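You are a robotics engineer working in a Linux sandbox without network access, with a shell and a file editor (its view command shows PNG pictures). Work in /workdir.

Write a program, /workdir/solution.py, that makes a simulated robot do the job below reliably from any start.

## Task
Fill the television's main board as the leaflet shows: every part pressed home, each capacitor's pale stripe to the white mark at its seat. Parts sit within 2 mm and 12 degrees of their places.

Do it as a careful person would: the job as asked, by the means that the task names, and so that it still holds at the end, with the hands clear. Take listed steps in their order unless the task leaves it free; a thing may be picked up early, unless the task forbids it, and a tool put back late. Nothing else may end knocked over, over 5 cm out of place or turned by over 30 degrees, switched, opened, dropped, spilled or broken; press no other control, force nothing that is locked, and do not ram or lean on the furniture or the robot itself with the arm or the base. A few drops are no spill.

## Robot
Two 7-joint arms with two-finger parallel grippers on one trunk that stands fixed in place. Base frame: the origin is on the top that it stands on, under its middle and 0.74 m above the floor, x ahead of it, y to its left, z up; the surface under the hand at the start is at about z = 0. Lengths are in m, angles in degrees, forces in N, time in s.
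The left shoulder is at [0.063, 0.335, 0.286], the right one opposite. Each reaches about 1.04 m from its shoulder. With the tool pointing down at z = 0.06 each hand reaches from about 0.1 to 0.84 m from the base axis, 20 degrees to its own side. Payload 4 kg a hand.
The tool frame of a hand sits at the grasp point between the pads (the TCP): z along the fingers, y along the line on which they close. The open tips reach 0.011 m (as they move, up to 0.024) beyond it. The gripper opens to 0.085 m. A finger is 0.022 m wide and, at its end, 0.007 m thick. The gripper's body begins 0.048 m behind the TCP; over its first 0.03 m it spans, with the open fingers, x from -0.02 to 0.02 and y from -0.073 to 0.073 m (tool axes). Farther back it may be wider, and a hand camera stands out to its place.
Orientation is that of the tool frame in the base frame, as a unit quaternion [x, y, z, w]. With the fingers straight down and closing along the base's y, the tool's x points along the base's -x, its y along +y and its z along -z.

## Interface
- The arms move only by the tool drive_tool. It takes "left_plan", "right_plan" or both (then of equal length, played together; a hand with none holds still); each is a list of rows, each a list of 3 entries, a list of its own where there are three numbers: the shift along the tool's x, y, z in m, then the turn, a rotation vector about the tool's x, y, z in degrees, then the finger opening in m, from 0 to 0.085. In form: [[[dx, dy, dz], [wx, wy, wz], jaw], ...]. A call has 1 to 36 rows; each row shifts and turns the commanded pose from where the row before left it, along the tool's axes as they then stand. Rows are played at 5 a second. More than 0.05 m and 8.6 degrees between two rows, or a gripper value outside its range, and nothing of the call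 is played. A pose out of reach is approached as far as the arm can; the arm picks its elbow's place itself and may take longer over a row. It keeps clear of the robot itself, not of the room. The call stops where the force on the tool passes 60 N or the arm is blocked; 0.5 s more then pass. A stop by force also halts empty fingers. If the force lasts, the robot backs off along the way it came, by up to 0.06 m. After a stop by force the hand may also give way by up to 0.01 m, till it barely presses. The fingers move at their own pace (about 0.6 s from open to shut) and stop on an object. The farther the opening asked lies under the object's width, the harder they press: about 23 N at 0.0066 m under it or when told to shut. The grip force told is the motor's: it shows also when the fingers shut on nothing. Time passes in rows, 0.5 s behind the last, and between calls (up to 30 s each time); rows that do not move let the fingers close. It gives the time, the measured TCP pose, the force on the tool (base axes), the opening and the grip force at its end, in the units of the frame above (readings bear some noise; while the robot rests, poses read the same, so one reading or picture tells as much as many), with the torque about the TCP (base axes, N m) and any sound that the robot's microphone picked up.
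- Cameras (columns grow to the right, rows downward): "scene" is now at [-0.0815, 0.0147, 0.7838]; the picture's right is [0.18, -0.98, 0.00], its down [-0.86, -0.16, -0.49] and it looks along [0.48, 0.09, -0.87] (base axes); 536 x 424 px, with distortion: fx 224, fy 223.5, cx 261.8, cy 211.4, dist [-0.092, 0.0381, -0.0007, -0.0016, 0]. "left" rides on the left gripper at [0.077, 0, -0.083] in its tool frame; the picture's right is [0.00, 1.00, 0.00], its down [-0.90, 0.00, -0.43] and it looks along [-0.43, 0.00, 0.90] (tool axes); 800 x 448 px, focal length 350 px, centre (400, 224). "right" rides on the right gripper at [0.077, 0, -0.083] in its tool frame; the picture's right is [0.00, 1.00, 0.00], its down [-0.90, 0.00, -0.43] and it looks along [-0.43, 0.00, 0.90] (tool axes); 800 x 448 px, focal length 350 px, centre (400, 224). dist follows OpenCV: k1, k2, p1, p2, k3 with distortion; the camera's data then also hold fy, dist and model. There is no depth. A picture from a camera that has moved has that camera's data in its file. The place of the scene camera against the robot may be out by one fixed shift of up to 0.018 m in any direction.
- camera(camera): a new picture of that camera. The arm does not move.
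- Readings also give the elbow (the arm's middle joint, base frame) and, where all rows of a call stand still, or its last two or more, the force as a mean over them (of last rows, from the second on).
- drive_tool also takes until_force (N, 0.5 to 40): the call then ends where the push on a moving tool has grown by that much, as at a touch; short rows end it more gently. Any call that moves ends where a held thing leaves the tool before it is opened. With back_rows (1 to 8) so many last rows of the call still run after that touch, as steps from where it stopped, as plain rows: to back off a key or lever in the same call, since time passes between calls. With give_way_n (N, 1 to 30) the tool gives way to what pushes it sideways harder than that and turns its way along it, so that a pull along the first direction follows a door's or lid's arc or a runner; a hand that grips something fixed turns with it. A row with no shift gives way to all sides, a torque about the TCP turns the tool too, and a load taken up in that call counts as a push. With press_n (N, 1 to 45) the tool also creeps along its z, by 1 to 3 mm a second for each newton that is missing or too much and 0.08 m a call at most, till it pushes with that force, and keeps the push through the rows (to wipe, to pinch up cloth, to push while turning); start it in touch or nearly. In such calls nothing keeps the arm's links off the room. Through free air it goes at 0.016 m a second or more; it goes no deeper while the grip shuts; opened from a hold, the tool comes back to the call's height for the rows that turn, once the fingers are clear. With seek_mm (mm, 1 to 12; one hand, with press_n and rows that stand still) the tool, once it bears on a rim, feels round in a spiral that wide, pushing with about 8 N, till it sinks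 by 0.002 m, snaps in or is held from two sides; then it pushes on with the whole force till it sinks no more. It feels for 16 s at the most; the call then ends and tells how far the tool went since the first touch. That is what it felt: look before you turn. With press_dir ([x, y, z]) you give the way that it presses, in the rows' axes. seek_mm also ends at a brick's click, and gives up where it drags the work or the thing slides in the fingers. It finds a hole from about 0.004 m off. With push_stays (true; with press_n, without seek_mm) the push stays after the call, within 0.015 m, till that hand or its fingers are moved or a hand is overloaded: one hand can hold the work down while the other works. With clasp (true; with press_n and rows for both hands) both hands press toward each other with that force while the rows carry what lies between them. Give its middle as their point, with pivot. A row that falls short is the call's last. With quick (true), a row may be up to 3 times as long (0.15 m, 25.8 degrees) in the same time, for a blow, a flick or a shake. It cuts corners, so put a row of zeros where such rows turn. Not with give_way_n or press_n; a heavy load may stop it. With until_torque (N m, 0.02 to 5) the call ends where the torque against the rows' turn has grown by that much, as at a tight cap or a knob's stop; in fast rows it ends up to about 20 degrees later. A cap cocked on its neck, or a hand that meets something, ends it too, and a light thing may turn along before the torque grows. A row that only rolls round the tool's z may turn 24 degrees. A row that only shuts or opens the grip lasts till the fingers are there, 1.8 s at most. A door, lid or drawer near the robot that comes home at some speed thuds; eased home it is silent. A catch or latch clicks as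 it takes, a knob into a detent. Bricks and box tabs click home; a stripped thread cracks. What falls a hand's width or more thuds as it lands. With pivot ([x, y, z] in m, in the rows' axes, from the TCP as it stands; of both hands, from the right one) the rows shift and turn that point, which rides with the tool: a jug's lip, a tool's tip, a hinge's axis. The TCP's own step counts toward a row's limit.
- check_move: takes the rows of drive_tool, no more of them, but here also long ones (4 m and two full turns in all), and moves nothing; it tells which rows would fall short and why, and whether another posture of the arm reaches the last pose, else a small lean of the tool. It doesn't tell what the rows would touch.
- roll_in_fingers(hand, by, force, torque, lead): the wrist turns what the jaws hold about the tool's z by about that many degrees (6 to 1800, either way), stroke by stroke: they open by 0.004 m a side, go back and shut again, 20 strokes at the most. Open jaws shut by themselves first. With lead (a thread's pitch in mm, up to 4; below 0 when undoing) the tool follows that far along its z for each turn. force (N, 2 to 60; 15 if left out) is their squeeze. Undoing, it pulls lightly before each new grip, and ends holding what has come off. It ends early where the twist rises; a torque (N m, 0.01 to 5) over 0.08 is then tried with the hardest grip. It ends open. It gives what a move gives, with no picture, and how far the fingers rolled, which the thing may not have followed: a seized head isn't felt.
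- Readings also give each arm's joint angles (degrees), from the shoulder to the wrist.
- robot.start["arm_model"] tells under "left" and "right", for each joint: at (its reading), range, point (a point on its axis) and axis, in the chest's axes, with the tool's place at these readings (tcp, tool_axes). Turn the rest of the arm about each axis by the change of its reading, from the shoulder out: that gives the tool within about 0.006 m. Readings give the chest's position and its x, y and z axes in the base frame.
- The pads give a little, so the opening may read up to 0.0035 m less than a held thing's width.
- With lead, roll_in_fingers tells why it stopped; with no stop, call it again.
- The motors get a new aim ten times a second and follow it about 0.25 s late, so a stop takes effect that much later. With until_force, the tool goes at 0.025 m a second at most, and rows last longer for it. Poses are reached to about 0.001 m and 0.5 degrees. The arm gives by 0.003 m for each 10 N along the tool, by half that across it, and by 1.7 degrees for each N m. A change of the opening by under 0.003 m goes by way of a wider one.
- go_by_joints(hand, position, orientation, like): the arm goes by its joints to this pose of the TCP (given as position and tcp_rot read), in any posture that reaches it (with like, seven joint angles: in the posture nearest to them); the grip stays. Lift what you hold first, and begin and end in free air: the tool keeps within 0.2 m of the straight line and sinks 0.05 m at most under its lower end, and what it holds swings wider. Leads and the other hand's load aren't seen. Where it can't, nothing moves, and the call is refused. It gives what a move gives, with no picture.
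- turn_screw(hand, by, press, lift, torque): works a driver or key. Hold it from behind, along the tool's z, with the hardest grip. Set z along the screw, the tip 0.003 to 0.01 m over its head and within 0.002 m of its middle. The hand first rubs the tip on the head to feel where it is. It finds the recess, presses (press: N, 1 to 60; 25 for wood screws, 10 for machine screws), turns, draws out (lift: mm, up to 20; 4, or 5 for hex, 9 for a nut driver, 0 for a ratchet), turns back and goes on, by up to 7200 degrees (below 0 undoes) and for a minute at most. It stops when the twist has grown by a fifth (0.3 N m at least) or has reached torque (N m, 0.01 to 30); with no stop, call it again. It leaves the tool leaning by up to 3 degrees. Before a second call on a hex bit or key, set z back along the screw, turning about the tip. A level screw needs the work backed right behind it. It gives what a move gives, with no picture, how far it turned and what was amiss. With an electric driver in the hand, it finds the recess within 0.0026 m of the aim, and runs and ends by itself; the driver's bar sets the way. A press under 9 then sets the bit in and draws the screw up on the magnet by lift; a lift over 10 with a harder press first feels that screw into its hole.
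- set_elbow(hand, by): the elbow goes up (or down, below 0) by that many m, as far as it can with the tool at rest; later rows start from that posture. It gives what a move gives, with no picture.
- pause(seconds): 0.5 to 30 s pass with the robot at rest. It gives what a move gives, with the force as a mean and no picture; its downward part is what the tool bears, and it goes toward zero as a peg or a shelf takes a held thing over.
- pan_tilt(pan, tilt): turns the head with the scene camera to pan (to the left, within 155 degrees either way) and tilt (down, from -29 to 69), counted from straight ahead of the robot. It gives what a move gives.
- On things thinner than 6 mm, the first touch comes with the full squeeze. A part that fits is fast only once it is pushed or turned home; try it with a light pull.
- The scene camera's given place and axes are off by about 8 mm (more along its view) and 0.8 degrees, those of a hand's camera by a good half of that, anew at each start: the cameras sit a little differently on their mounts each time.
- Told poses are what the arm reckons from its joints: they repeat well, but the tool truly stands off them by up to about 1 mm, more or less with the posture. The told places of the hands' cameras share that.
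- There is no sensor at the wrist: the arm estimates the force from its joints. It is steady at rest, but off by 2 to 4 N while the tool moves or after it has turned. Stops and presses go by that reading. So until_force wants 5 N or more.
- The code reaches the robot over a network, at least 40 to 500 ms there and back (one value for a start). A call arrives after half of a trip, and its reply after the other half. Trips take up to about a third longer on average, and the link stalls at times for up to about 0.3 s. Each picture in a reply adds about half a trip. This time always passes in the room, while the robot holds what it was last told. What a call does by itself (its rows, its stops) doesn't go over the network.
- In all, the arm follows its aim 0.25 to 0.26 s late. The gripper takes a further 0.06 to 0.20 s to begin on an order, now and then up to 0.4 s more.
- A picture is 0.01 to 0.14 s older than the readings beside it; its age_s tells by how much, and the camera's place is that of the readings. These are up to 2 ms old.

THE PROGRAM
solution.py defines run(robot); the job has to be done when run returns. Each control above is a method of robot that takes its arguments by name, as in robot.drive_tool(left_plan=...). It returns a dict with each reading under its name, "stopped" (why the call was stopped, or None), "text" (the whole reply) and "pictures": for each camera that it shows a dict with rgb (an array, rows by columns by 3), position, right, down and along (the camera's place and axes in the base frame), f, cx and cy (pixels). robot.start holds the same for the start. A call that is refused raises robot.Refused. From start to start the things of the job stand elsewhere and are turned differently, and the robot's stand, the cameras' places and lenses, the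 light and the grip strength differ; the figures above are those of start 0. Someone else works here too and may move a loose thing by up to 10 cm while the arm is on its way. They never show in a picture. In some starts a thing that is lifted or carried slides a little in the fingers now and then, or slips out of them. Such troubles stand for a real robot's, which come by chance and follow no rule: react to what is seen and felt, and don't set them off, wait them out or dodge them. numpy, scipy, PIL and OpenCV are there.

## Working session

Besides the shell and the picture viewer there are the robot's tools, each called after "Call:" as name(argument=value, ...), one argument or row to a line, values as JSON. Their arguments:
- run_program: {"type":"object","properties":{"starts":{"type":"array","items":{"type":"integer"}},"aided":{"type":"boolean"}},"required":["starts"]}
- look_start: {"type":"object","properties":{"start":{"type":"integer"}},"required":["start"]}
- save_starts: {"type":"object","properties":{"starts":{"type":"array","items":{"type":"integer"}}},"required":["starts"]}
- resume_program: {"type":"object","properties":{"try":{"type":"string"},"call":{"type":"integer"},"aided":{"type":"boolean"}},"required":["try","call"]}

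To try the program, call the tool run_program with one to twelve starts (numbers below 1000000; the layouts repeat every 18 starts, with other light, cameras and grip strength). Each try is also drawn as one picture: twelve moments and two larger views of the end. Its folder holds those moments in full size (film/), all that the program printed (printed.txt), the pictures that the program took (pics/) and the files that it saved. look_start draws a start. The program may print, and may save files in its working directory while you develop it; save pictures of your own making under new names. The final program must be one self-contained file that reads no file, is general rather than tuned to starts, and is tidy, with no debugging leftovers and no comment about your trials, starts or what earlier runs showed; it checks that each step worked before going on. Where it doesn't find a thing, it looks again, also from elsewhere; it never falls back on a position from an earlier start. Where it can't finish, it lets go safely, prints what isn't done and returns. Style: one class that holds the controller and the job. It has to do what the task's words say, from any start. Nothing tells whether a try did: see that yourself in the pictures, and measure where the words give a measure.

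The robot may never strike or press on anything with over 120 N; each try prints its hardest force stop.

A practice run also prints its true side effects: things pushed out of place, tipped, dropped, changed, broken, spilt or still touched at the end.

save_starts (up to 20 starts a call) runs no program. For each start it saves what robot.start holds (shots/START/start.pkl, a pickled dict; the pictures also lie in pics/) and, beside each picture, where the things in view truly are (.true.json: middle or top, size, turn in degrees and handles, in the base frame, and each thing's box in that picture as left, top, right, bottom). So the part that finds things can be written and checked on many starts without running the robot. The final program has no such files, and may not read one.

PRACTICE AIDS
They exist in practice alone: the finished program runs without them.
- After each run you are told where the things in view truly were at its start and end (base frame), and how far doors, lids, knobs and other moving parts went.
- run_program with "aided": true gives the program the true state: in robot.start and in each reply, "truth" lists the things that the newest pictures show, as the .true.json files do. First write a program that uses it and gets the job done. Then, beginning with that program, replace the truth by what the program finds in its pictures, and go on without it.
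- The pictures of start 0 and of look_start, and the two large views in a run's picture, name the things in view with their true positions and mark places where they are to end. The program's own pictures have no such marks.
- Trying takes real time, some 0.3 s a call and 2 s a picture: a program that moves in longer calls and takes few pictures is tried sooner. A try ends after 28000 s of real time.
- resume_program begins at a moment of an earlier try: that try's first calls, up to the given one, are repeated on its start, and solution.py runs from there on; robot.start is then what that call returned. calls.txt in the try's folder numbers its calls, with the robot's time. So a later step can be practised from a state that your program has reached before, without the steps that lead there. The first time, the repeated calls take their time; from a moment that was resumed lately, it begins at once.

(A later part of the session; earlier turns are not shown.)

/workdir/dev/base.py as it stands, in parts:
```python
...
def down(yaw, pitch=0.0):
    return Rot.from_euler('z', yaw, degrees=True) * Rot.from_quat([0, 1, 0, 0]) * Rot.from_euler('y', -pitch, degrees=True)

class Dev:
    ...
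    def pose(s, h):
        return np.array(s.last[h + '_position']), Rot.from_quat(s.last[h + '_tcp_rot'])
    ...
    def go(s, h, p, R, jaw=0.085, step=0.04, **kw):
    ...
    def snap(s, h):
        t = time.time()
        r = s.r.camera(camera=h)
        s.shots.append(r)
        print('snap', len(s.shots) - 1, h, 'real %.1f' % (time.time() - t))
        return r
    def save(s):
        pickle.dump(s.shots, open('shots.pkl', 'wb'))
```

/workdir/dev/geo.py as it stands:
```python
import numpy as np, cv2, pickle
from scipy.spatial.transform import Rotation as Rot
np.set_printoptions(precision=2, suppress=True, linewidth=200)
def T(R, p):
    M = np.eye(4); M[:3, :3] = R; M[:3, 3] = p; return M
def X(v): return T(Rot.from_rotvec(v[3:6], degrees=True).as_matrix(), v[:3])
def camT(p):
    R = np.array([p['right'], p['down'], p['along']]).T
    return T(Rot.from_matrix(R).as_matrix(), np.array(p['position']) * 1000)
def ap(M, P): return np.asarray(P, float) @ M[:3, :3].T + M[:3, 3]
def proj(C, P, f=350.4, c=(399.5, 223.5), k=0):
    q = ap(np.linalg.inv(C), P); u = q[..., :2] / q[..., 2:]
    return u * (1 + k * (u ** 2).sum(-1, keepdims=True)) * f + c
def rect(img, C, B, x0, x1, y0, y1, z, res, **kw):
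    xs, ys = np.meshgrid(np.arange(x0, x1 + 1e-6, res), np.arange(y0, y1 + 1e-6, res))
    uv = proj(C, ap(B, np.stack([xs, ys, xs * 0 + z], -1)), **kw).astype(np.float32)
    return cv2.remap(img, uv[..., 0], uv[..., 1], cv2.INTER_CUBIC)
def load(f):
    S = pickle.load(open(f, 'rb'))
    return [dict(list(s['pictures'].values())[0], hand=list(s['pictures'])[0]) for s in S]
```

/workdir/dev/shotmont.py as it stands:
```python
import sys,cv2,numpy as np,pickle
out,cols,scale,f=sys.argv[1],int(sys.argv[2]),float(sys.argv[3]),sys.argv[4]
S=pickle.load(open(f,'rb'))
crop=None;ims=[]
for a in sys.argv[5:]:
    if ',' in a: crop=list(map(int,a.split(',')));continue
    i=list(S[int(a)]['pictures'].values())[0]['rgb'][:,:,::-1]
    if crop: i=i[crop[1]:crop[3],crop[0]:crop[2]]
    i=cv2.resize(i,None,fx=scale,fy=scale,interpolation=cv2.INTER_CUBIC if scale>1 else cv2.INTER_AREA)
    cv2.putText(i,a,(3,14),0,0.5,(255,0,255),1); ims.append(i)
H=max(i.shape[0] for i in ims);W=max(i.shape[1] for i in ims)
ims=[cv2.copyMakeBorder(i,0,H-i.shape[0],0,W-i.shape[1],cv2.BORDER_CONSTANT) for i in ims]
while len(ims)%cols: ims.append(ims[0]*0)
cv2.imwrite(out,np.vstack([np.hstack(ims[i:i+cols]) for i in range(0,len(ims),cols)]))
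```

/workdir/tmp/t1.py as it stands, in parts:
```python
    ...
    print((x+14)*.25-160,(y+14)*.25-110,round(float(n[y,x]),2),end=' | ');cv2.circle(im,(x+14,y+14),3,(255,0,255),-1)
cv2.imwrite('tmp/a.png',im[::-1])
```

```bash
cd /workdir; cat dev/base.py > solution.py; cat >> solution.py <<'EOF'

def run(robot):
    d = Dev(robot)
    T = {t['name']: t for t in robot.start['truth']}
    def frame(t):
        a = np.radians(t['yaw'])
        return np.array(t['centre'][:2] + [0.0]), np.array([np.cos(a), np.sin(a), 0]), np.array([-np.sin(a), np.cos(a), 0])
    B, ex, ey = frame(T['main board'])
    S, sx, sy = frame(T['relay'])
    h = 'right'
    def rel(rows, tag, **kw):
        d.last = robot.drive_tool(right_plan=rows, **kw)
        q, Q = d.pose(h)
        print(tag, (q - p) * 1000, (R.inv() * Q).as_rotvec(degrees=True), d.last['right_contact_force'], d.last['t'])
    Z = [[0, 0, 0], [0, 0, 0], 0.04]
    for p, R in ((B + [0, 0, 0.12], down(-180)), (B + [-0.1, -0.05, 0.1], down(-180))):
        d.go(h, p, R, 0.04)
        rel([Z] * 2, 'zero'); rel([Z] * 5, 'zero')
        d.last = robot.pause(seconds=1); print('pause', (d.pose(h)[0] - p) * 1000)
        for k in range(4): d.go(h, p, R, 0.04)
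        for k in range(5): rel([[[0.0003, 0, 0], [0, 0, 0], 0.04]], '+x.3')
        for k in range(5): rel([[[-0.0003, 0, 0], [0, 0, 0], 0.04]], '-x.3')
        for k in range(3): rel([[[0, 0.001, 0], [0, 0, 0], 0.04]], '-y1')
        for k in range(3): rel([[[0, -0.001, 0], [0, 0, 0], 0.04]], '+y1')
        for k in range(3): rel([[[0, 0, 0.003], [0, 0, 0], 0.04]] * 2, '-z6')
        for k in range(2): rel([[[0, 0, 0.003], [0, 0, 0], 0.04]] * 2, '-z6 uf', until_force=6)
    d.go(h, S + sy * 0.068 + [0, 0, 0.14], down(-180), 0.04)
    p0, R0 = d.pose(h)
    for u, v in ((-1, 0), (0, 0), (1, 0), (1, 1), (0, 1), (1, 2)):
        for yaw in (-45, -135, -225, -315):
            q = S + sx * 0.066 * u + sy * 0.068 * v + [0, 0, 0.14]
            rows = [[R0.inv().apply(q - p0).tolist(), [0, 0, -(yaw + 180)], 0.04], [[0, 0, 0.11], [0, 0, 0], 0.04]]
            r = robot.check_move(right_plan=rows)
            print(u, v, yaw, r['text'])
    print(r)
EOF
```

```text
(no output)
```

Call:
run_program(
  starts=[9],
  aided=true,
)

```text
start 9: the program ran to its end; ended at 63 s after 83 calls; force stops 0; side effects: none; picture: runs/005_start9/film.png
truly, at the start (base frame, m): main board middle [0.325, 0.026, 0.015], turned -129.0 degrees; fuse carrier middle [0.094, -0.043, 0.018], turned -135.0 degrees; fuse carrier middle [0.049, -0.185, 0.018], turned -135.0 degrees; coil can middle [0.417, 0.261, 0.021], turned -142.0 degrees; coil can middle [0.511, 0.249, 0.021], turned -142.0 degrees; relay middle [0.047, -0.09, 0.021], turned -135.0 degrees; delay line middle [0.521, 0.343, 0.024], turned -142.0 degrees; short capacitor middle [0.142, -0.091, 0.025], turned -135.0 degrees; short capacitor middle [0.001, -0.136, 0.025], turned -135.0 degrees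; yellow signal card middle [0.502, 0.155, 0.031], turned -142.0 degrees; blue signal card middle [0.563, 0.29, 0.031], turned -142.0 degrees; red signal card middle [0.553, 0.196, 0.031], turned -142.0 degrees; green signal card middle [0.459, 0.208, 0.031], turned -142.0 degrees; tall capacitor middle [0.095, -0.138, 0.03], turned -135.0 degrees; tall capacitor middle [0.19, -0.139, 0.03], turned -135.0 degrees; tuner can middle [0.469, 0.302, 0.035], turned -142.0 degrees
truly, at the end (base frame, m): main board middle [0.311, 0.053, 0.015], turned -129.0 degrees; fuse carrier middle [0.094, -0.043, 0.018], turned -135.0 degrees; fuse carrier middle [0.049, -0.185, 0.018], turned -135.0 degrees; coil can middle [0.417, 0.261, 0.021], turned -142.0 degrees; coil can middle [0.511, 0.249, 0.021], turned -142.0 degrees; relay middle [0.047, -0.09, 0.021], turned -135.0 degrees; delay line middle [0.521, 0.343, 0.024], turned -142.0 degrees; short capacitor middle [0.142, -0.091, 0.025], turned -135.0 degrees; short capacitor middle [0.001, -0.136, 0.025], turned -135.0 degrees; yellow signal card middle [0.502, 0.155, 0.031], turned -142.0 degrees; blue signal card middle [0.563, 0.29, 0.031], turned -142.0 degrees; red signal card middle [0.553, 0.196, 0.031], turned -142.0 degrees; green signal card middle [0.459, 0.208, 0.031], turned -142.0 degrees; tall capacitor middle [0.095, -0.138, 0.03], turned -135.0 degrees; tall capacitor middle [0.19, -0.139, 0.03], turned -135.0 degrees; tuner can middle [0.469, 0.302, 0.035], turned -142.0 degrees
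es; no clear posture reaches the last pose from here; it does with the tool turned by [-30.0, 0.0, 0.0] degrees about the base axes)', 'truth': [{'name': 'main board', 'centre': [0.311, 0.053, 0.015], 'size': [0.294, 0.192, 0.03], 'yaw': -129.0, 'tilt': 0, 'foot_top_z': [0.0, 0.03]}, {'name': 'fuse carrier', 'centre': [0.094, -0.043, 0.018], 'size': [0.011, 0.027, 0.023], 'yaw': -135.0, 'tilt': 0, 'foot_top_z': [0.007, 0.03]}, {'name': 'fuse carrier', 'centre': [0.049, -0.185, 0.018], 'size': [0.011, 0.027, 0.023], 'yaw': -135.0, 'tilt': 0, 'foot_top_z': [0.007, 0.03]}, {'name': 'coil can', 'centre': [0.417, 0.261, 0.021], 'size': [0.014, 0.014, 0.028], 'yaw': -142.0, 'tilt': 0, 'foot_top_z': [0.007, 0.035]}, {'name': 'coil can', 'centre': [0.511, 0.249, 0.021], 'size': [0.014, 0.014, 0.028], 'yaw': -142.0, 'tilt': 0, 'foot_top_z': [0.007, 0.035]}, {'name': 'relay', 'centre': [0.047, -0.09, 0.021], 'size': [0.021, 0.016, 0.028], 'yaw': -135.0, 'tilt': 0, 'foot_top_z': [0.007, 0.035]}, {'name': 'delay line', 'centre': [0.521, 0.343, 0.024], 'size': [0.037, 0.009, 0.034], 'yaw': -142.0, 'tilt': 0, 'foot_top_z': [0.007, 0.041]}, {'name': 'short capacitor', 'centre': [0.142, -0.091, 0.025], 'size': [0.022, 0.022, 0.036], 'yaw': -135.0, 'tilt': 0, 'foot_top_z': [0.007, 0.043]}, {'name': 'short capacitor', 'centre': [0.001, -0.136, 0.025], 'size': [0.022, 0.022, 0.036], 'yaw': -135.0, 'tilt': 0, 'foot_top_z': [0.007, 0.043]}, {'name': 'yellow signal card', 'centre': [0.502, 0.155, 0.031], 'size': [0.012, 0.048, 0.052], 'yaw': -142.0, 'tilt': 0, 'foot_top_z': [0.005, 0.057]}, {'name': 'blue signal card', 'centre': [0.563, 0.29, 0.031], 'size': [0.012, 0.048, 0.052], 'yaw': -142.0, 'tilt': 0, 'foot_top_z': [0.005, 0.057]}, {'name': 'red signal card', 'centre': [0.553, 0.196, 0.031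], 'size': [0.012, 0.048, 0.052], 'yaw': -142.0, 'tilt': 0, 'foot_top_z': [0.005, 0.057]}, {'name': 'green signal card', 'centre': [0.459, 0.208, 0.031], 'size': [0.012, 0.048, 0.052], 'yaw': -142.0, 'tilt': 0, 'foot_top_z': [0.005, 0.057]}, {'name': 'tall capacitor', 'centre': [0.095, -0.138, 0.03], 'size': [0.025, 0.025, 0.046], 'yaw': -135.0, 'tilt': 0, 'foot_top_z': [0.007, 0.053]}, {'name': 'tall capacitor', 'centre': [0.19, -0.139, 0.03], 'size': [0.025, 0.025, 0.046], 'yaw': -135.0, 'tilt': 0, 'foot_top_z': [0.007, 0.053]}, {'name': 'tuner can', 'centre': [0.469, 0.302, 0.035], 'size': [0.058, 0.016, 0.057], 'yaw': -142.0, 'tilt': 0, 'foot_top_z': [0.007, 0.064]}], 'pictures': {}}
```

```bash
cd /workdir; cut -c1-420 runs/005_start9/printed.txt | sed 's/pics \[\]//'
```

```text
go right [0.325 0.026 0.12 ] err [ 0.3  0.5 -1. ] [-0.1146 -0.      0.3438] None [72.9, 33.0, 29.0, 103.4, -20.5, 48.9, -34.4] F [-3.5, 0.5, 4.9]  t 5.2 real 3.8
zero [ 0.3  0.6 -0.8] [0.     0.     0.1146] [-3.9, 0.6, 4.5] 6.2
zero [ 0.3  0.6 -0.8] [0.     0.     0.1146] [-3.8, 0.5, 4.7] 7.8
pause [ 0.4  0.6 -0.8]
go right [0.325 0.026 0.12 ] err [ 0.2 -0.5  0.2] [0.     0.     0.1146] None [72.9, 32.8, 29.1, 103.5, -20.4, 49.0, -34.2] F [-3.4, 0.6, 4.0]  t 10.2 real 0.7
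go right [0.325 0.026 0.12 ] err [-0.5  0.7  0.3] [0.     0.     0.1146] None [73.0, 32.9, 29.0, 103.4, -20.4, 49.0, -34.3] F [-3.7, 0.8, 3.4]  t 11.1 real 1.0
go right [0.325 0.026 0.12 ] err [-0.1 -0.6 -0.1] [-0.1146 -0.     -0.3438] None [72.8, 32.8, 28.9, 103.6, -20.3, 48.9, -33.8] F [-4.3, 1.1, 3.9]  t 11.9 real 0.7
go right [0.325 0.026 0.12 ] err [-0.2  0.6  0. ] [0.     0.     0.1146] None [72.9, 32.9, 29.0, 103.4, -20.4, 49.0, -34.3] F [-4.0, 0.8, 3.5]  t 12.7 real 0.7
+x.3 [-0.2  0.4 -0.1] [-0.1146 -0.      0.1146] [-4.0, 0.8, 3.0] 13.5
+x.3 [ 0.8  0.6 -0.2] [0.     0.     0.1146] [-4.2, 0.7, 2.9] 14.3
+x.3 [ 0.8  0.5 -0.3] [-0.1146 -0.      0.1146] [-3.8, 0.9, 3.3] 15.2
+x.3 [ 0.8  0.5 -0.2] [0.     0.     0.1146] [-4.0, 0.8, 3.3] 16.0
+x.3 [ 1.8  0.6 -0.1] [0.     0.     0.1146] [-4.2, 0.9, 3.3] 16.8
-x.3 [ 1.8  0.5 -0.2] [-0.1146 -0.      0.1146] [-4.1, 0.4, 3.7] 17.6
-x.3 [ 0.9  0.4 -0.2] [0.     0.     0.1146] [-3.8, 0.7, 4.0] 18.4
-x.3 [ 1.   0.4 -0.1] [0.     0.     0.1146] [-3.5, 0.5, 4.0] 19.2
-x.3 [ 1.   0.4 -0.2] [0.     0.     0.1146] [-3.5, 0.6, 3.9] 20.1
-x.3 [-0.2  0.2 -0.4] [-0.1146 -0.      0.1146] [-3.2, 0.9, 3.6] 20.9
-y1 [-0.2 -0.7 -0.1] [0.     0.     0.1146] [-3.8, 0.8, 3.8] 21.7
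-y1 [-0.1 -1.7 -0.3] [0.     0.     0.1146] [-4.4, 0.8, 3.3] 22.6
-y1 [-0.1 -2.7 -0.1] [0.     0.     0.1146] [-4.3, 1.6, 3.0] 23.4
+y1 [-0.2 -1.6  0. ] [0.     0.     0.1146] [-4.4, 1.1, 3.0] 24.2
+y1 [-0.1 -0.5  0.1] [0.     0.     0.1146] [-4.3, 1.2, 2.8] 25.0
+y1 [-0.2  0.4  0.1] [0.     0.     0.1146] [-4.5, 1.1, 3.3] 25.8
-z6 [ 0.2  0.2 -6.7] [-0.1146 -0.      0.1146] [-3.1, 2.1, 3.8] 26.8
-z6 [  0.2   0.4 -12. ] [-0.1146 -0.      0.1146] [-2.6, 1.3, 3.0] 27.9
-z6 [  0.    1.1 -18.5] [0.     0.     0.1146] [-3.1, 1.2, 4.1] 28.9
-z6 uf [ -0.1   0.2 -24.5] [-0.1146 -0.      0.1146] [0.7, -0.9, 0.4] 29.9
-z6 uf [  0.    0.2 -30.5] [-0.1146 -0.      0.1146] [1.0, -0.2, -0.5] 30.9
go right [ 0.225 -0.024  0.1  ] err [-0.2 -0.6  0.1] [0.2292 0.2292 0.1146] None [83.5, 25.4, 29.0, 123.1, -20.8, 35.9, -39.9] F [1.4, 1.2, -0.5]  t 32.3 real 0.9
zero [ 0.3 -0.4  0.1] [0.2292 0.1146 0.1146] [1.4, 1.0, -0.5] 33.3
zero [ 0.3 -0.4  0.1] [0.2292 0.1146 0.1146] [1.2, 1.0, -0.3] 34.9
pause [ 0.2 -0.4  0.1]
go right [ 0.225 -0.024  0.1  ] err [0.2 0.7 0.1] [0.2292 0.1146 0.1146] None [83.4, 25.6, 29.0, 122.8, -20.8, 36.2, -39.9] F [0.9, 0.6, -0.8]  t 37.4 real 0.6
go right [ 0.225 -0.024  0.1  ] err [-0.8 -1.  -0.2] [-0.2292 -0.2292 -0.3438] None [83.2, 25.7, 28.9, 122.6, -20.7, 36.7, -39.6] F [0.6, 0.9, -1.2]  t 38.2 real 1.0
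go right [ 0.225 -0.024  0.1  ] err [0.6 0.8 0.1] [-0.1146  0.2292  0.2292] None [83.7, 25.7, 29.2, 122.5, -20.5, 36.5, -40.4] F [0.5, -0.3, -1.0]  t 39.0 real 0.6
go right [ 0.225 -0.024  0.1  ] err [-0.3 -0.1  0.1] [-0.1146  0.1146  0.1146] None [83.6, 25.6, 29.1, 122.7, -20.5, 36.4, -40.2] F [1.0, 0.5, -1.2]  t 39.8 real 0.7
+x.3 [-0.2 -0.1  0.1] [-0.1146  0.1146  0.1146] [0.8, 0.2, -1.2] 40.6
+x.3 [ 0.9 -0.1  0.3] [-0.1146  0.1146  0.1146] [0.5, 0.4, -1.1] 41.4
+x.3 [ 0.9 -0.2  0.2] [-0.1146  0.1146  0.1146] [0.6, 0.2, -1.0] 42.2
+x.3 [ 0.8 -0.2  0.3] [-0.1146  0.1146  0.1146] [0.4, 0.1, -1.3] 43.1
+x.3 [ 0.8 -0.2  0.3] [-0.1146  0.1146  0.1146] [0.4, 0.0, -1.3] 43.9
-x.3 [ 0.8 -0.2  0.3] [-0.1146  0.1146  0.1146] [0.3, 0.4, -1.2] 44.7
-x.3 [ 0.8 -0.2  0.3] [-0.1146  0.1146  0.1146] [0.2, 0.5, -1.3] 45.5
-x.3 [ 0.8 -0.2  0.3] [-0.1146  0.1146  0.1146] [0.4, 0.7, -1.3] 46.3
-x.3 [-0.1 -0.4  0.1] [-0.1146  0.1146  0.1146] [0.7, 0.7, -1.0] 47.1
-x.3 [ 0.  -0.3  0.2] [-0.1146  0.1146  0.1146] [0.5, 0.6, -1.2] 48.0
-y1 [-0.2 -1.2 -0.3] [-0.1146  0.1146  0.1146] [-0.3, 0.9, -0.8] 48.8
-y1 [-0.2 -2.3  0.1] [-0.1146  0.1146  0.1146] [-0.6, 0.9, -0.9] 49.6
-y1 [ 0.1 -3.4  0. ] [-0.1146  0.1146  0.1146] [-0.6, 1.5, -1.1] 50.5
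+y1 [-0.3 -2.1  0.1] [-0.1146  0.1146  0.1146] [-0.6, 0.9, -1.3] 51.3
+y1 [-0.3 -1.3  0.1] [-0.1146  0.1146  0.1146] [0.1, 0.6, -1.5] 52.1
+y1 [ 0.  -0.1  0.1] [-0.1146  0.1146  0.1146] [0.6, 0.2, -1.6] 52.9
-z6 [-0.2 -0.1 -6.3] [-0.2292  0.1146  0.1146] [0.2, 1.2, -0.3] 54.0
-z6 [ -0.3  -0.3 -12.6] [-0.2292  0.1146  0.1146] [0.1, 0.6, -0.3] 55.0
-z6 [ -0.4  -0.4 -18.5] [-0.2292  0.1146  0.1146] [0.0, -0.3, 0.2] 56.0
-z6 uf [ -0.2  -0.3 -24. ] [-0.1146  0.1146  0.1146] [0.1, 0.7, -1.0] 57.0
-z6 uf [ -0.6   0.  -29.9] [-0.1146  0.1146  0.1146] [0.2, 1.1, 0.0] 58.1
go right [ 0.0951 -0.1381  0.14  ] err [ 1.1167 -0.9167  0.3   ] [ 0.4584  0.     -0.4584] None [113.9, 0.6, 36.1, 144.3, -0.7, 34.8, -76.8] F [-0.1, 1.6, -0.5]  t 59.8 real 1.6
-1 0 -45 every row is in reach
-1 0 -135 every row is in reach
-1 0 -225 every row is in reach
-1 0 -315 every row is in reach
0 0 -45 right hand would fall short: row 2 (row 2: the arm would meet the robot's body; short by 0.069 m and 0.0 degrees; no clear posture reaches the last pose from here; it does with the tool turned by [0.0, 15.0, 0.0] degrees about the base axes)
0 0 -135 every row is in reach
0 0 -225 every row is in reach
0 0 -315 every row is in reach
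1 0 -45 right hand would fall short: row 2 (row 2: joint 4 at its end (1 is at the shoulder); short by 0.062 m and 0.0 degrees; no clear posture reaches the last pose from here; it does with the tool turned by [-11.0, 11.0, 0.0] degrees about the base axes)
1 0 -135 right hand would fall short: row 2 (row 2: joint 4 at its end (1 is at the shoulder); short by 0.062 m and 0.0 degrees; no clear posture reaches the last pose from here; it does with the tool turned by [0.0, -15.0, 0.0] degrees about the base axes)
1 0 -225 right hand would fall short: row 2 (row 2: joint 4 at its end (1 is at the shoulder); short by 0.081 m and 0.0 degrees; no clear posture reaches the last pose from here; it does with the tool turned by [0.0, -15.0, 0.0] degrees about the base axes)
1 0 -315 right hand would fall short: row 1, 2 (row 1: joint 1, 4, 7 at its end (1 is at the shoulder); short by 0.032 m and 45.0 degrees; no clear posture reaches the last pose from here; it does with the tool turned by [-11.0, -11.0, 0.0] degrees about the base axes)
1 1 -45 right hand would fall short: row 1, 2 (row 1: joint 4 at its end (1 is at the shoulder); short by 0.03 m and 59.0 degrees; no clear posture reaches the last pose from here; it does with the tool turned by [-21.0, 21.0, 0.0] degrees about the base axes)
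1 1 -135 right hand would fall short: row 1, 2 (row 1: joint 4 at its end (1 is at the shoulder); short by 0.029 m and 19.0 degrees; no clear posture reaches the last pose from here; it does with the tool turned by [-21.0, -21.0, 0.0] degrees about the base axes)
1 1 -225 right hand would fall short: row 1, 2 (row 1: joint 4 at its end (1 is at the shoulder); short by 0.029 m and 19.0 degrees; no clear posture reaches the last pose from here; it does with the tool turned by [-21.0, -21.0, 0.0] degrees about the base axes)
1 1 -315 right hand would fall short: row 1, 2 (row 1: joint 4 at its end (1 is at the shoulder); short by 0.03 m and 59.0 degrees; no clear posture reaches the last pose from here; it does with the tool turned by [-21.0, -21.0, 0.0] degrees about the base axes)
0 1 -45 right hand would fall short: row 2 (row 2: joint 4 at its end (1 is at the shoulder); short by 0.074 m and 0.0 degrees; no clear posture reaches the last pose from here; it does with the tool turned by [-11.0, 11.0, 0.0] degrees about the base axes)
0 1 -135 right hand would fall short: row 2 (row 2: joint 4 at its end (1 is at the shoulder); short by 0.074 m and 0.0 degrees; no clear posture reaches the last pose from here; it does with the tool turned by [-11.0, -11.0, 0.0] degrees about the base axes)
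0 1 -225 right hand would fall short: row 2 (row 2: joint 4, 7 at its end (1 is at the shoulder); short by 0.074 m and 0.0 degrees; no clear posture reaches the last pose from here; it does with the tool turned by [-11.0, -11.0, 0.0] degrees about the base axes)
0 1 -315 right hand would fall short: row 2 (row 2: joint 4 at its end (1 is at the shoulder); short by 0.106 m and 0.0 degrees; no clear posture reaches the last pose from here; it does with the tool turned by [-11.0, -11.0, 0.0] degrees about the base axes)
1 2 -45 right hand would fall short: row 1, 2 (row 1: joint 4 at its end (1 is at the shoulder); short by 0.066 m and 92.0 degrees; no clear posture reaches the last pose from here; it does with the tool turned by [-21.0, 21.0, 0.0] degrees about the base axes)
1 2 -135 right hand would fall short: row 1, 2 (row 1: joint 4 at its end (1 is at the shoulder); short by 0.07 m and 33.0 degrees; no clear posture reaches the last pose from here; it does with the tool turned by [-30.0, 0.0, 0.0] degrees about the base axes)
1 2 -225 right hand would fall short: row 1, 2 (row 1: joint 4 at its end (1 is at the shoulder); short by 0.07 m and 33.0 degrees; no clear posture reaches the last pose from here; it does with the tool turned by [-30.0, 0.0, 0.0] degrees about the base axes)
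1 2 -315 right hand would fall short: row 1, 2 (row 1: joint 4 at its end (1 is at the shoulder); short by 0.066 m and 92.0 degrees; no clear posture reaches the last pose from here; it does with the tool turned by [-30.0, 0.0, 0.0] degrees about the base axes)
{'stopped': None, 'text': 'right hand would fall short: row 1, 2 (row 1: joint 4 at its end (1 is at the shoulder); short by 0.066 m and 92.0 degrees; no clear posture reaches the last pose from here; it does with the tool turned by [-30.0, 0.0, 0.0] degrees about the base axes)', 'right hand would fall short': 'row 1, 2 (row 1: joint 4 at its end (1 is at the shoulder); short by 0.066 m and 92.0 degrees; no clear po
```

```bash
cd /workdir; cat > tmp/t2.py <<'EOF'
import sys; sys.path.insert(0,'dev')
from geo import *
ims=[]
for s in (9,0,5,2):
    p=pickle.load(open(f'shots/{s}/start.pkl','rb'))['pictures']['scene']
    C=camT(p)
    xs,ys=np.meshgrid(np.arange(-1100,500,2.),np.arange(700,-500,-2.))
    W=ap(X(np.array([0,0,0,0,0,-135.])),np.stack([xs,ys,xs*0],-1))
    q=ap(np.linalg.inv(C),W).reshape(-1,3)
    uv=cv2.projectPoints(q,np.zeros(3),np.zeros(3),np.array([[p['f'],0,p['cx']],[0,p['fy'],p['cy']],[0,0,1]]),p['dist'])[0].reshape(*xs.shape,2).astype(np.float32)
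    im=cv2.remap(p['rgb'][:,:,::-1].copy(),uv[...,0],uv[...,1],cv2.INTER_CUBIC)
    for k in range(0,800,50): cv2.line(im,(k,0),(k,8),(255,0,255)); cv2.putText(im,str(k*2-1100),(k,20),0,.35,(255,0,255))
    for k in range(0,600,50): cv2.line(im,(0,k),(8,k),(255,0,255)); cv2.putText(im,str(700-k*2),(10,k+3),0,.35,(255,0,255))
    ims.append(im)
cv2.imwrite('tmp/a.png',np.vstack([np.hstack(ims[:2]),np.hstack(ims[2:])]))
EOF
python3 tmp/t2.py
cat dev/base.py > solution.py; cat >> solution.py <<'EOF'

def run(robot):
    d = Dev(robot)
    T = {t['name']: t for t in robot.start['truth']}
    def frame(t):
        a = np.radians(t['yaw'])
        return np.array(t['centre'][:2] + [0.0]), np.array([np.cos(a), np.sin(a), 0]), np.array([-np.sin(a), np.cos(a), 0])
    B, ex, ey = frame(T['main board'])
    S, sx, sy = frame(T['relay'])
    d.go('right', [0.37, -0.1, 0.45], down(-30))
    d.go('right', [0.30, -0.33, 0.45], down(-60))
    h = 'left'
    d.go(h, B + [0, 0, 0.14], down(-180), 0.04)
    d.go(h, S + sy * 0.068 - sx * 0.066 + [0, 0, 0.14], down(-180), 0.04)
    d.snap('scene')
    p0, R0 = d.pose(h)
    for u, v in ((-1, 0), (0, 0), (1, 0), (1, 1), (0, 1), (1, 2)):
        for yaw in (-135, -225):
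            q = S + sx * 0.066 * u + sy * 0.068 * v + [0, 0, 0.14]
            rows = [[R0.inv().apply(q - p0).tolist(), [0, 0, -(yaw + 180)], 0.04], [[0, 0, 0.11 if v < 2 else 0.085], [0, 0, 0], 0.04]]
            r = robot.check_move(left_plan=rows)
            print(u, v, yaw, r['text'])
    for u, v in ((-1, 0), (0, 0), (1, 0), (1, 1), (0, 1), (1, 2)):
        q = S + sx * 0.066 * u + sy * 0.068 * v + [0, 0, 0.11]
        d.go(h, q, down(-135 if u == 1 else -225), 0.04)
        print(d.last['left_elbow'])
        if u == 1: d.snap('scene')
    d.go(h, B + [0, 0, 0.14], down(-180), 0.04)
    d.save()
EOF
```

```text
(no output)
```

View /workdir/tmp/a.png

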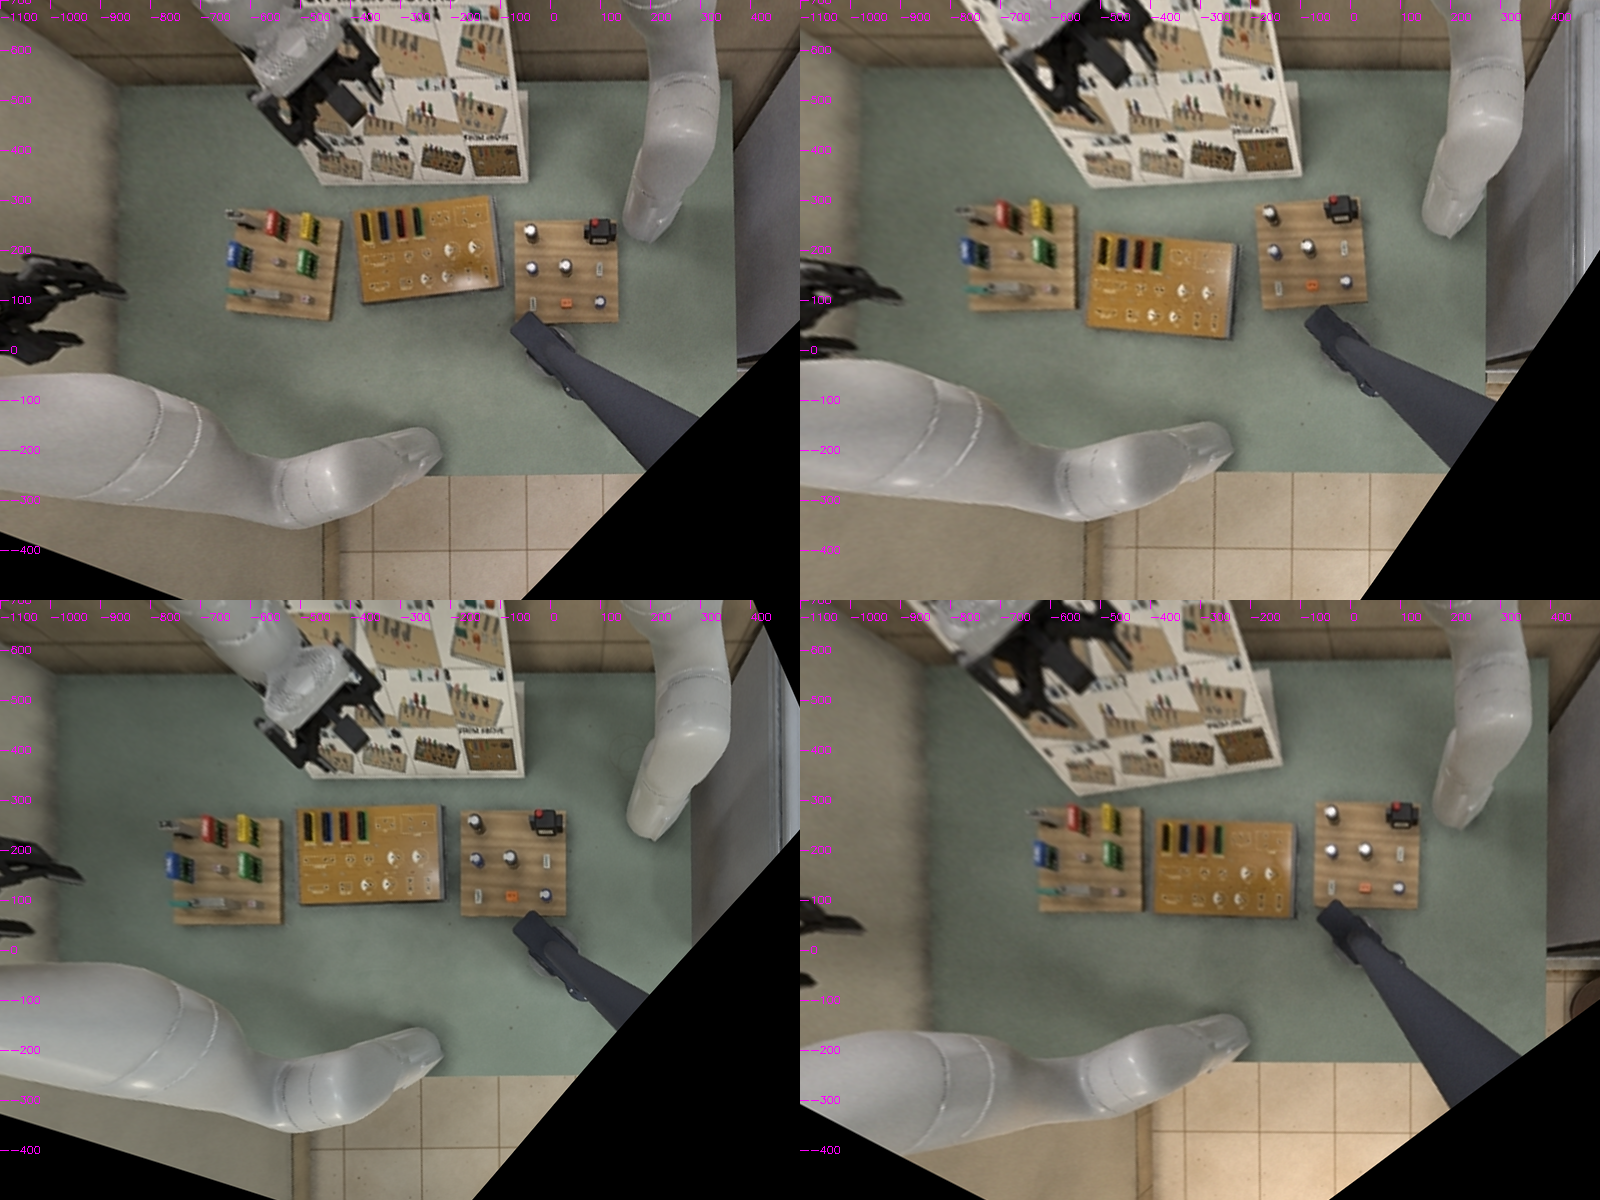

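```bash
cd /workdir; ls runs/005_start9/film; python3 -c "
import cv2;print(cv2.imread('runs/005_start9/film.png').shape)"
```

```text
00_0s.png
01_5s.png
02_10s.png
03_16s.png
04_22s.png
05_27s.png
06_37s.png
07_43s.png
08_49s.png
09_54s.png
10_60s.png
11_63s.png
(1000, 1280, 3)
```

View /workdir/runs/005_start9/film.png

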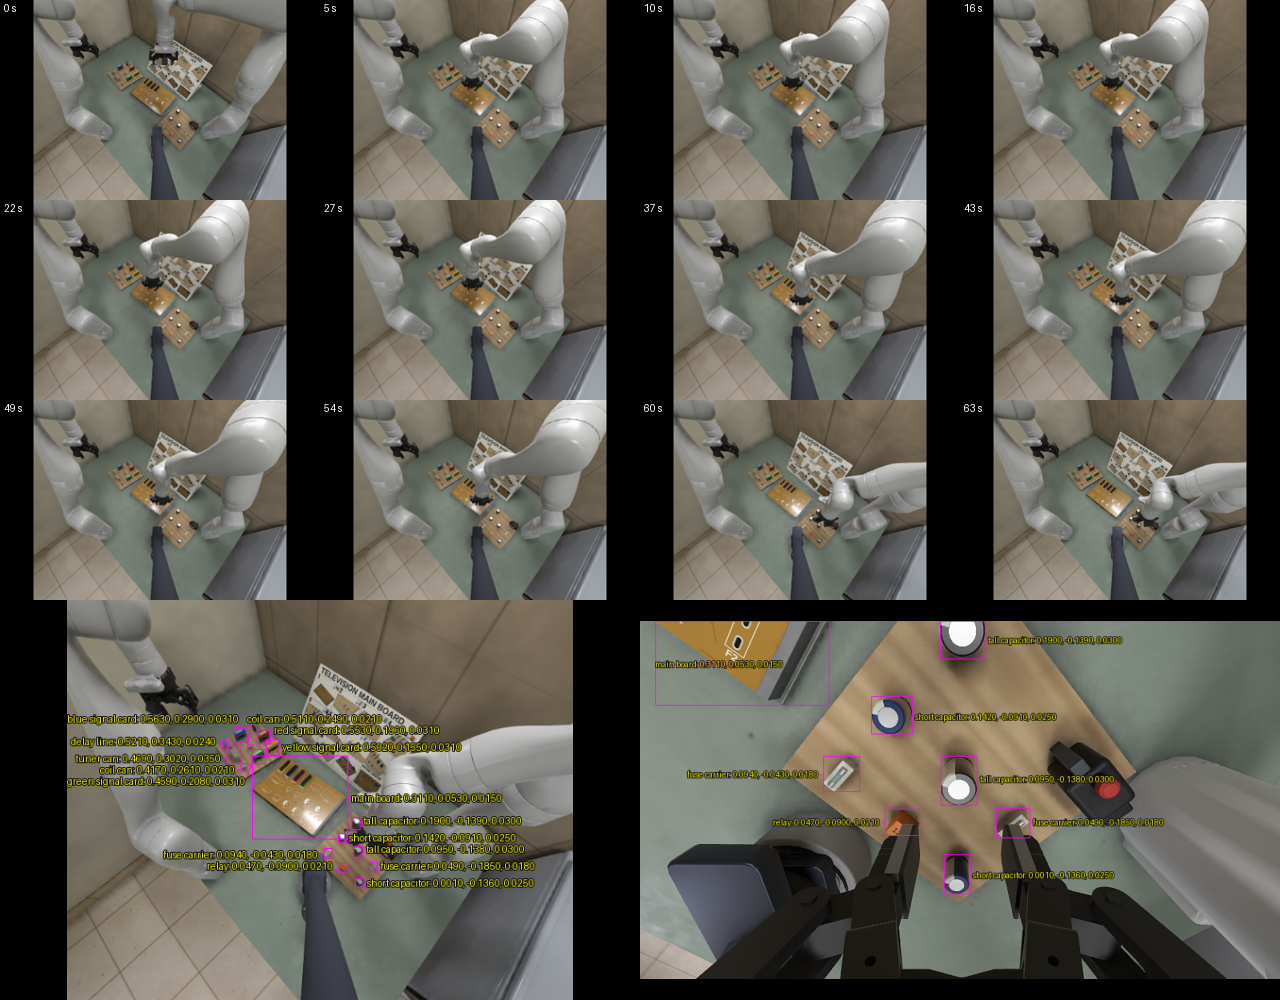

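```bash
cd /workdir; python3 - <<'EOF'
s=open('solution.py').read()
s=s.replace("""    d.go('right', [0.37, -0.1, 0.45], down(-30))
    d.go('right', [0.30, -0.33, 0.45], down(-60))
""","""    d.go('right', [0.36, -0.18, 0.55], down(-45))
    for pt in ((-120, 20), (-45, -10), (45, 10), (-30, 66)):
        robot.pan_tilt(pan=pt[0], tilt=pt[1])
        if pt[1] < 60: d.snap('scene')
""")
open('solution.py','w').write(s)
EOF
```

```text
(no output)
```

Call:
run_program(
  starts=[9],
  aided=true,
)

```text
start 9: the program ran to its end; ended at 23 s after 33 calls; force stops 0; side effects: none; picture: runs/006_start9/film.png
truly, at the start (base frame, m): main board middle [0.325, 0.026, 0.015], turned -129.0 degrees; fuse carrier middle [0.094, -0.043, 0.018], turned -135.0 degrees; fuse carrier middle [0.049, -0.185, 0.018], turned -135.0 degrees; coil can middle [0.417, 0.261, 0.021], turned -142.0 degrees; coil can middle [0.511, 0.249, 0.021], turned -142.0 degrees; relay middle [0.047, -0.09, 0.021], turned -135.0 degrees; delay line middle [0.521, 0.343, 0.024], turned -142.0 degrees; short capacitor middle [0.142, -0.091, 0.025], turned -135.0 degrees; short capacitor middle [0.001, -0.136, 0.025], turned -135.0 degrees; yellow signal card middle [0.502, 0.155, 0.031], turned -142.0 degrees; blue signal card middle [0.563, 0.29, 0.031], turned -142.0 degrees; red signal card middle [0.553, 0.196, 0.031], turned -142.0 degrees; green signal card middle [0.459, 0.208, 0.031], turned -142.0 degrees; tall capacitor middle [0.095, -0.138, 0.03], turned -135.0 degrees; tall capacitor middle [0.19, -0.139, 0.03], turned -135.0 degrees; tuner can middle [0.469, 0.302, 0.035], turned -142.0 degrees
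truly, at the end (base frame, m): main board middle [0.325, 0.026, 0.015], turned -129.0 degrees; fuse carrier middle [0.094, -0.043, 0.018], turned -135.0 degrees; fuse carrier middle [0.049, -0.185, 0.018], turned -135.0 degrees; coil can middle [0.417, 0.261, 0.021], turned -142.0 degrees; coil can middle [0.511, 0.249, 0.021], turned -142.0 degrees; relay middle [0.047, -0.09, 0.021], turned -135.0 degrees; delay line middle [0.521, 0.343, 0.024], turned -142.0 degrees; short capacitor middle [0.142, -0.091, 0.025], turned -135.0 degrees; short capacitor middle [0.001, -0.136, 0.025], turned -135.0 degrees; yellow signal card middle [0.502, 0.155, 0.031], turned -142.0 degrees; blue signal card middle [0.563, 0.29, 0.031], turned -142.0 degrees; red signal card middle [0.553, 0.196, 0.031], turned -142.0 degrees; green signal card middle [0.459, 0.208, 0.031], turned -142.0 degrees; tall capacitor middle [0.095, -0.138, 0.03], turned -135.0 degrees; tall capacitor middle [0.19, -0.139, 0.03], turned -135.0 degrees; tuner can middle [0.469, 0.302, 0.035], turned -142.0 degrees
.481 m and 37.0 degrees; another posture of the arm reaches the last pose)
0 1 -135 left hand would fall short: row 1, 2 (row 1: joint 6, 7 at its end (1 is at the shoulder); short by 0.521 m and 45.0 degrees; another posture of the arm reaches the last pose)
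0 1 -225 left hand would fall short: row 1, 2 (row 1: joint 6, 7 at its end (1 is at the shoulder); short by 0.404 m and 35.0 degrees; another posture of the arm reaches the last pose)
1 2 -135 left hand would fall short: row 1, 2 (row 1: joint 6, 7 at its end (1 is at the shoulder); short by 0.598 m and 45.0 degrees; no clear posture reaches the last pose from here; it does with the tool turned by [-14.0, 6.0, 0.0] degrees about the base axes)
1 2 -225 left hand would fall short: row 1, 2 (row 1: joint 6, 7 at its end (1 is at the shoulder); short by 0.545 m and 40.0 degrees; no clear posture reaches the last pose from here; it does with the tool turned by [-14.0, -5.0, 0.0] degrees about the base axes)
go left [ 0.0937 -0.0433  0.11  ] err [318.331 314.831  96.5  ] [ 0.4114  0.3568 68.9854] None [54.0, 76.6, 127.4, 113.0, -60.6, 117.1, -175.3] F [-1.3, -1.8, 0.6] pics [] t 17.3 real 0.7
[0.3141, 0.0069, 0.3782]
go left [ 0.047 -0.09   0.11 ] err [362.5 360.4  96. ] [ 0.4111  0.3565 68.5724] None [54.3, 76.7, 127.7, 113.4, -60.4, 117.2, -175.5] F [-0.2, -1.1, -0.4] pics [] t 18.1 real 0.7
[0.3119, 0.0059, 0.378]
go left [ 0.0003 -0.1367  0.11  ] err [407.869 406.769  95.9  ] [  0.0511   0.7196 158.5715] None [54.4, 76.7, 127.7, 113.6, -60.2, 117.1, -175.4] F [0.3, -1.8, -0.4] pics [] t 18.9 real 0.9
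[0.3119, 0.005, 0.3778]
snap 4 scene real 0.8
go left [ 0.0484 -0.1848  0.11  ] err [358.4858 454.4523  95.    ] [  0.0511   0.7196 158.5715] None [54.6, 76.7, 127.8, 114.0, -60.1, 117.0, -175.3] F [-0.2, -1.8, -0.3] pics [] t 19.9 real 0.8
[0.311, 0.004, 0.3771]
snap 5 scene real 0.8
go left [ 0.0951 -0.1381  0.11  ] err [308.8167 405.9833  93.8   ] [ 0.4111  0.3565 68.0963] None [55.0, 76.9, 128.1, 114.5, -59.9, 117.1, -175.6] F [-0.8, -1.5, -0.4] pics [] t 20.9 real 0.7
[0.309, 0.002, 0.376]
go left [ 0.0965 -0.2328  0.11  ] err [306.3025 500.7356  94.4   ] [  0.0511   0.7186 158.0954] None [55.1, 76.8, 128.1, 114.6, -59.7, 117.0, -175.5] F [-1.0, -1.1, 0.2] pics [] t 21.7 real 0.6
[0.308, 0.002, 0.3769]
snap 6 scene real 0.9
go left [0.325 0.026 0.14 ] err [ 76.7 242.4  63.1] [  0.406    1.0825 112.5849] None [55.0, 76.8, 128.3, 115.3, -59.8, 116.9, -175.5] F [-1.8, -0.8, 0.2] pics [] t 22.7 real 0.7
```

```bash
cd /workdir; cut -c1-320 runs/006_start9/printed.txt | sed 's/pics \[\]//' | grep -v snap | head -20; python3 dev/shotmont.py tmp/a.png 3 1 runs/006_start9/shots.pkl 0 1 2 4 5 6
```

```text
go right [ 0.36 -0.18  0.55] err [ 0.1  3.8 -9.7] [-0.6613 -0.0984 -1.4185] None [28.0, 7.5, 1.6, 54.6, -0.4, 117.2, 109.8] F [-1.7, 0.8, 2.5]  t 2.3 real 1.6
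go left [0.325 0.026 0.14 ] err [ 91.8 246.5  67.8] [  0.1361   0.     114.4951] None [53.6, 76.7, 127.2, 111.7, -61.0, 117.3, -175.6] F [-0.6, -1.1, -1.2]  t 14.2 real 2.0
go left [ 0.1418 -0.0914  0.14  ] err [273.7477 364.0142  67.9   ] [ -0.1361  -0.     114.4951] None [53.6, 76.6, 127.1, 111.9, -60.8, 117.3, -175.4] F [-1.4, -1.2, -0.5]  t 15.0 real 0.5
-1 0 -135 left hand would fall short: row 1, 2 (row 1: joint 6, 7 at its end (1 is at the shoulder); short by 0.45 m and 44.0 degrees; another posture of the arm reaches the last pose)
-1 0 -225 left hand would fall short: row 1, 2 (row 1: joint 6, 7 at its end (1 is at the shoulder); short by 0.23 m and 22.0 degrees; another posture of the arm reaches the last pose)
0 0 -135 left hand would fall short: row 1, 2 (row 1: joint 6, 7 at its end (1 is at the shoulder); short by 0.516 m and 45.0 degrees; another posture of the arm reaches the last pose)
0 0 -225 left hand would fall short: row 1, 2 (row 1: joint 6, 7 at its end (1 is at the shoulder); short by 0.33 m and 29.0 degrees; another posture of the arm reaches the last pose)
1 0 -135 left hand would fall short: row 1, 2 (row 1: joint 6, 7 at its end (1 is at the shoulder); short by 0.581 m and 44.0 degrees; another posture of the arm reaches the last pose)
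1 0 -225 left hand would fall short: row 1, 2 (row 1: joint 6, 7 at its end (1 is at the shoulder); short by 0.417 m and 32.0 degrees; another posture of the arm reaches the last pose)
1 1 -135 left hand would fall short: row 1, 2 (row 1: joint 6, 7 at its end (1 is at the shoulder); short by 0.586 m and 45.0 degrees; no clear posture reaches the last pose from here; it does with the tool turned by [-6.0, -14.0, 0.0] degrees about the base axes)
1 1 -225 left hand would fall short: row 1, 2 (row 1: joint 6, 7 at its end (1 is at the shoulder); short by 0.481 m and 37.0 degrees; another posture of the arm reaches the last pose)
0 1 -135 left hand would fall short: row 1, 2 (row 1: joint 6, 7 at its end (1 is at the shoulder); short by 0.521 m and 45.0 degrees; another posture of the arm reaches the last pose)
0 1 -225 left hand would fall short: row 1, 2 (row 1: joint 6, 7 at its end (1 is at the shoulder); short by 0.404 m and 35.0 degrees; another posture of the arm reaches the last pose)
1 2 -135 left hand would fall short: row 1, 2 (row 1: joint 6, 7 at its end (1 is at the shoulder); short by 0.598 m and 45.0 degrees; no clear posture reaches the last pose from here; it does with the tool turned by [-14.0, 6.0, 0.0] degrees about the base axes)
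1 2 -225 left hand would fall short: row 1, 2 (row 1: joint 6, 7 at its end (1 is at the shoulder); short by 0.545 m and 40.0 degrees; no clear posture reaches the last pose from here; it does with the tool turned by [-14.0, -5.0, 0.0] degrees about the base axes)
go left [ 0.0937 -0.0433  0.11  ] err [318.331 314.831  96.5  ] [ 0.4114  0.3568 68.9854] None [54.0, 76.6, 127.4, 113.0, -60.6, 117.1, -175.3] F [-1.3, -1.8, 0.6]  t 17.3 real 0.7
[0.3141, 0.0069, 0.3782]
go left [ 0.047 -0.09   0.11 ] err [362.5 360.4  96. ] [ 0.4111  0.3565 68.5724] None [54.3, 76.7, 127.7, 113.4, -60.4, 117.2, -175.5] F [-0.2, -1.1, -0.4]  t 18.1 real 0.7
[0.3119, 0.0059, 0.378]
go left [ 0.0003 -0.1367  0.11  ] err [407.869 406.769  95.9  ] [  0.0511   0.7196 158.5715] None [54.4, 76.7, 127.7, 113.6, -60.2, 117.1, -175.4] F [0.3, -1.8, -0.4]  t 18.9 real 0.9
```

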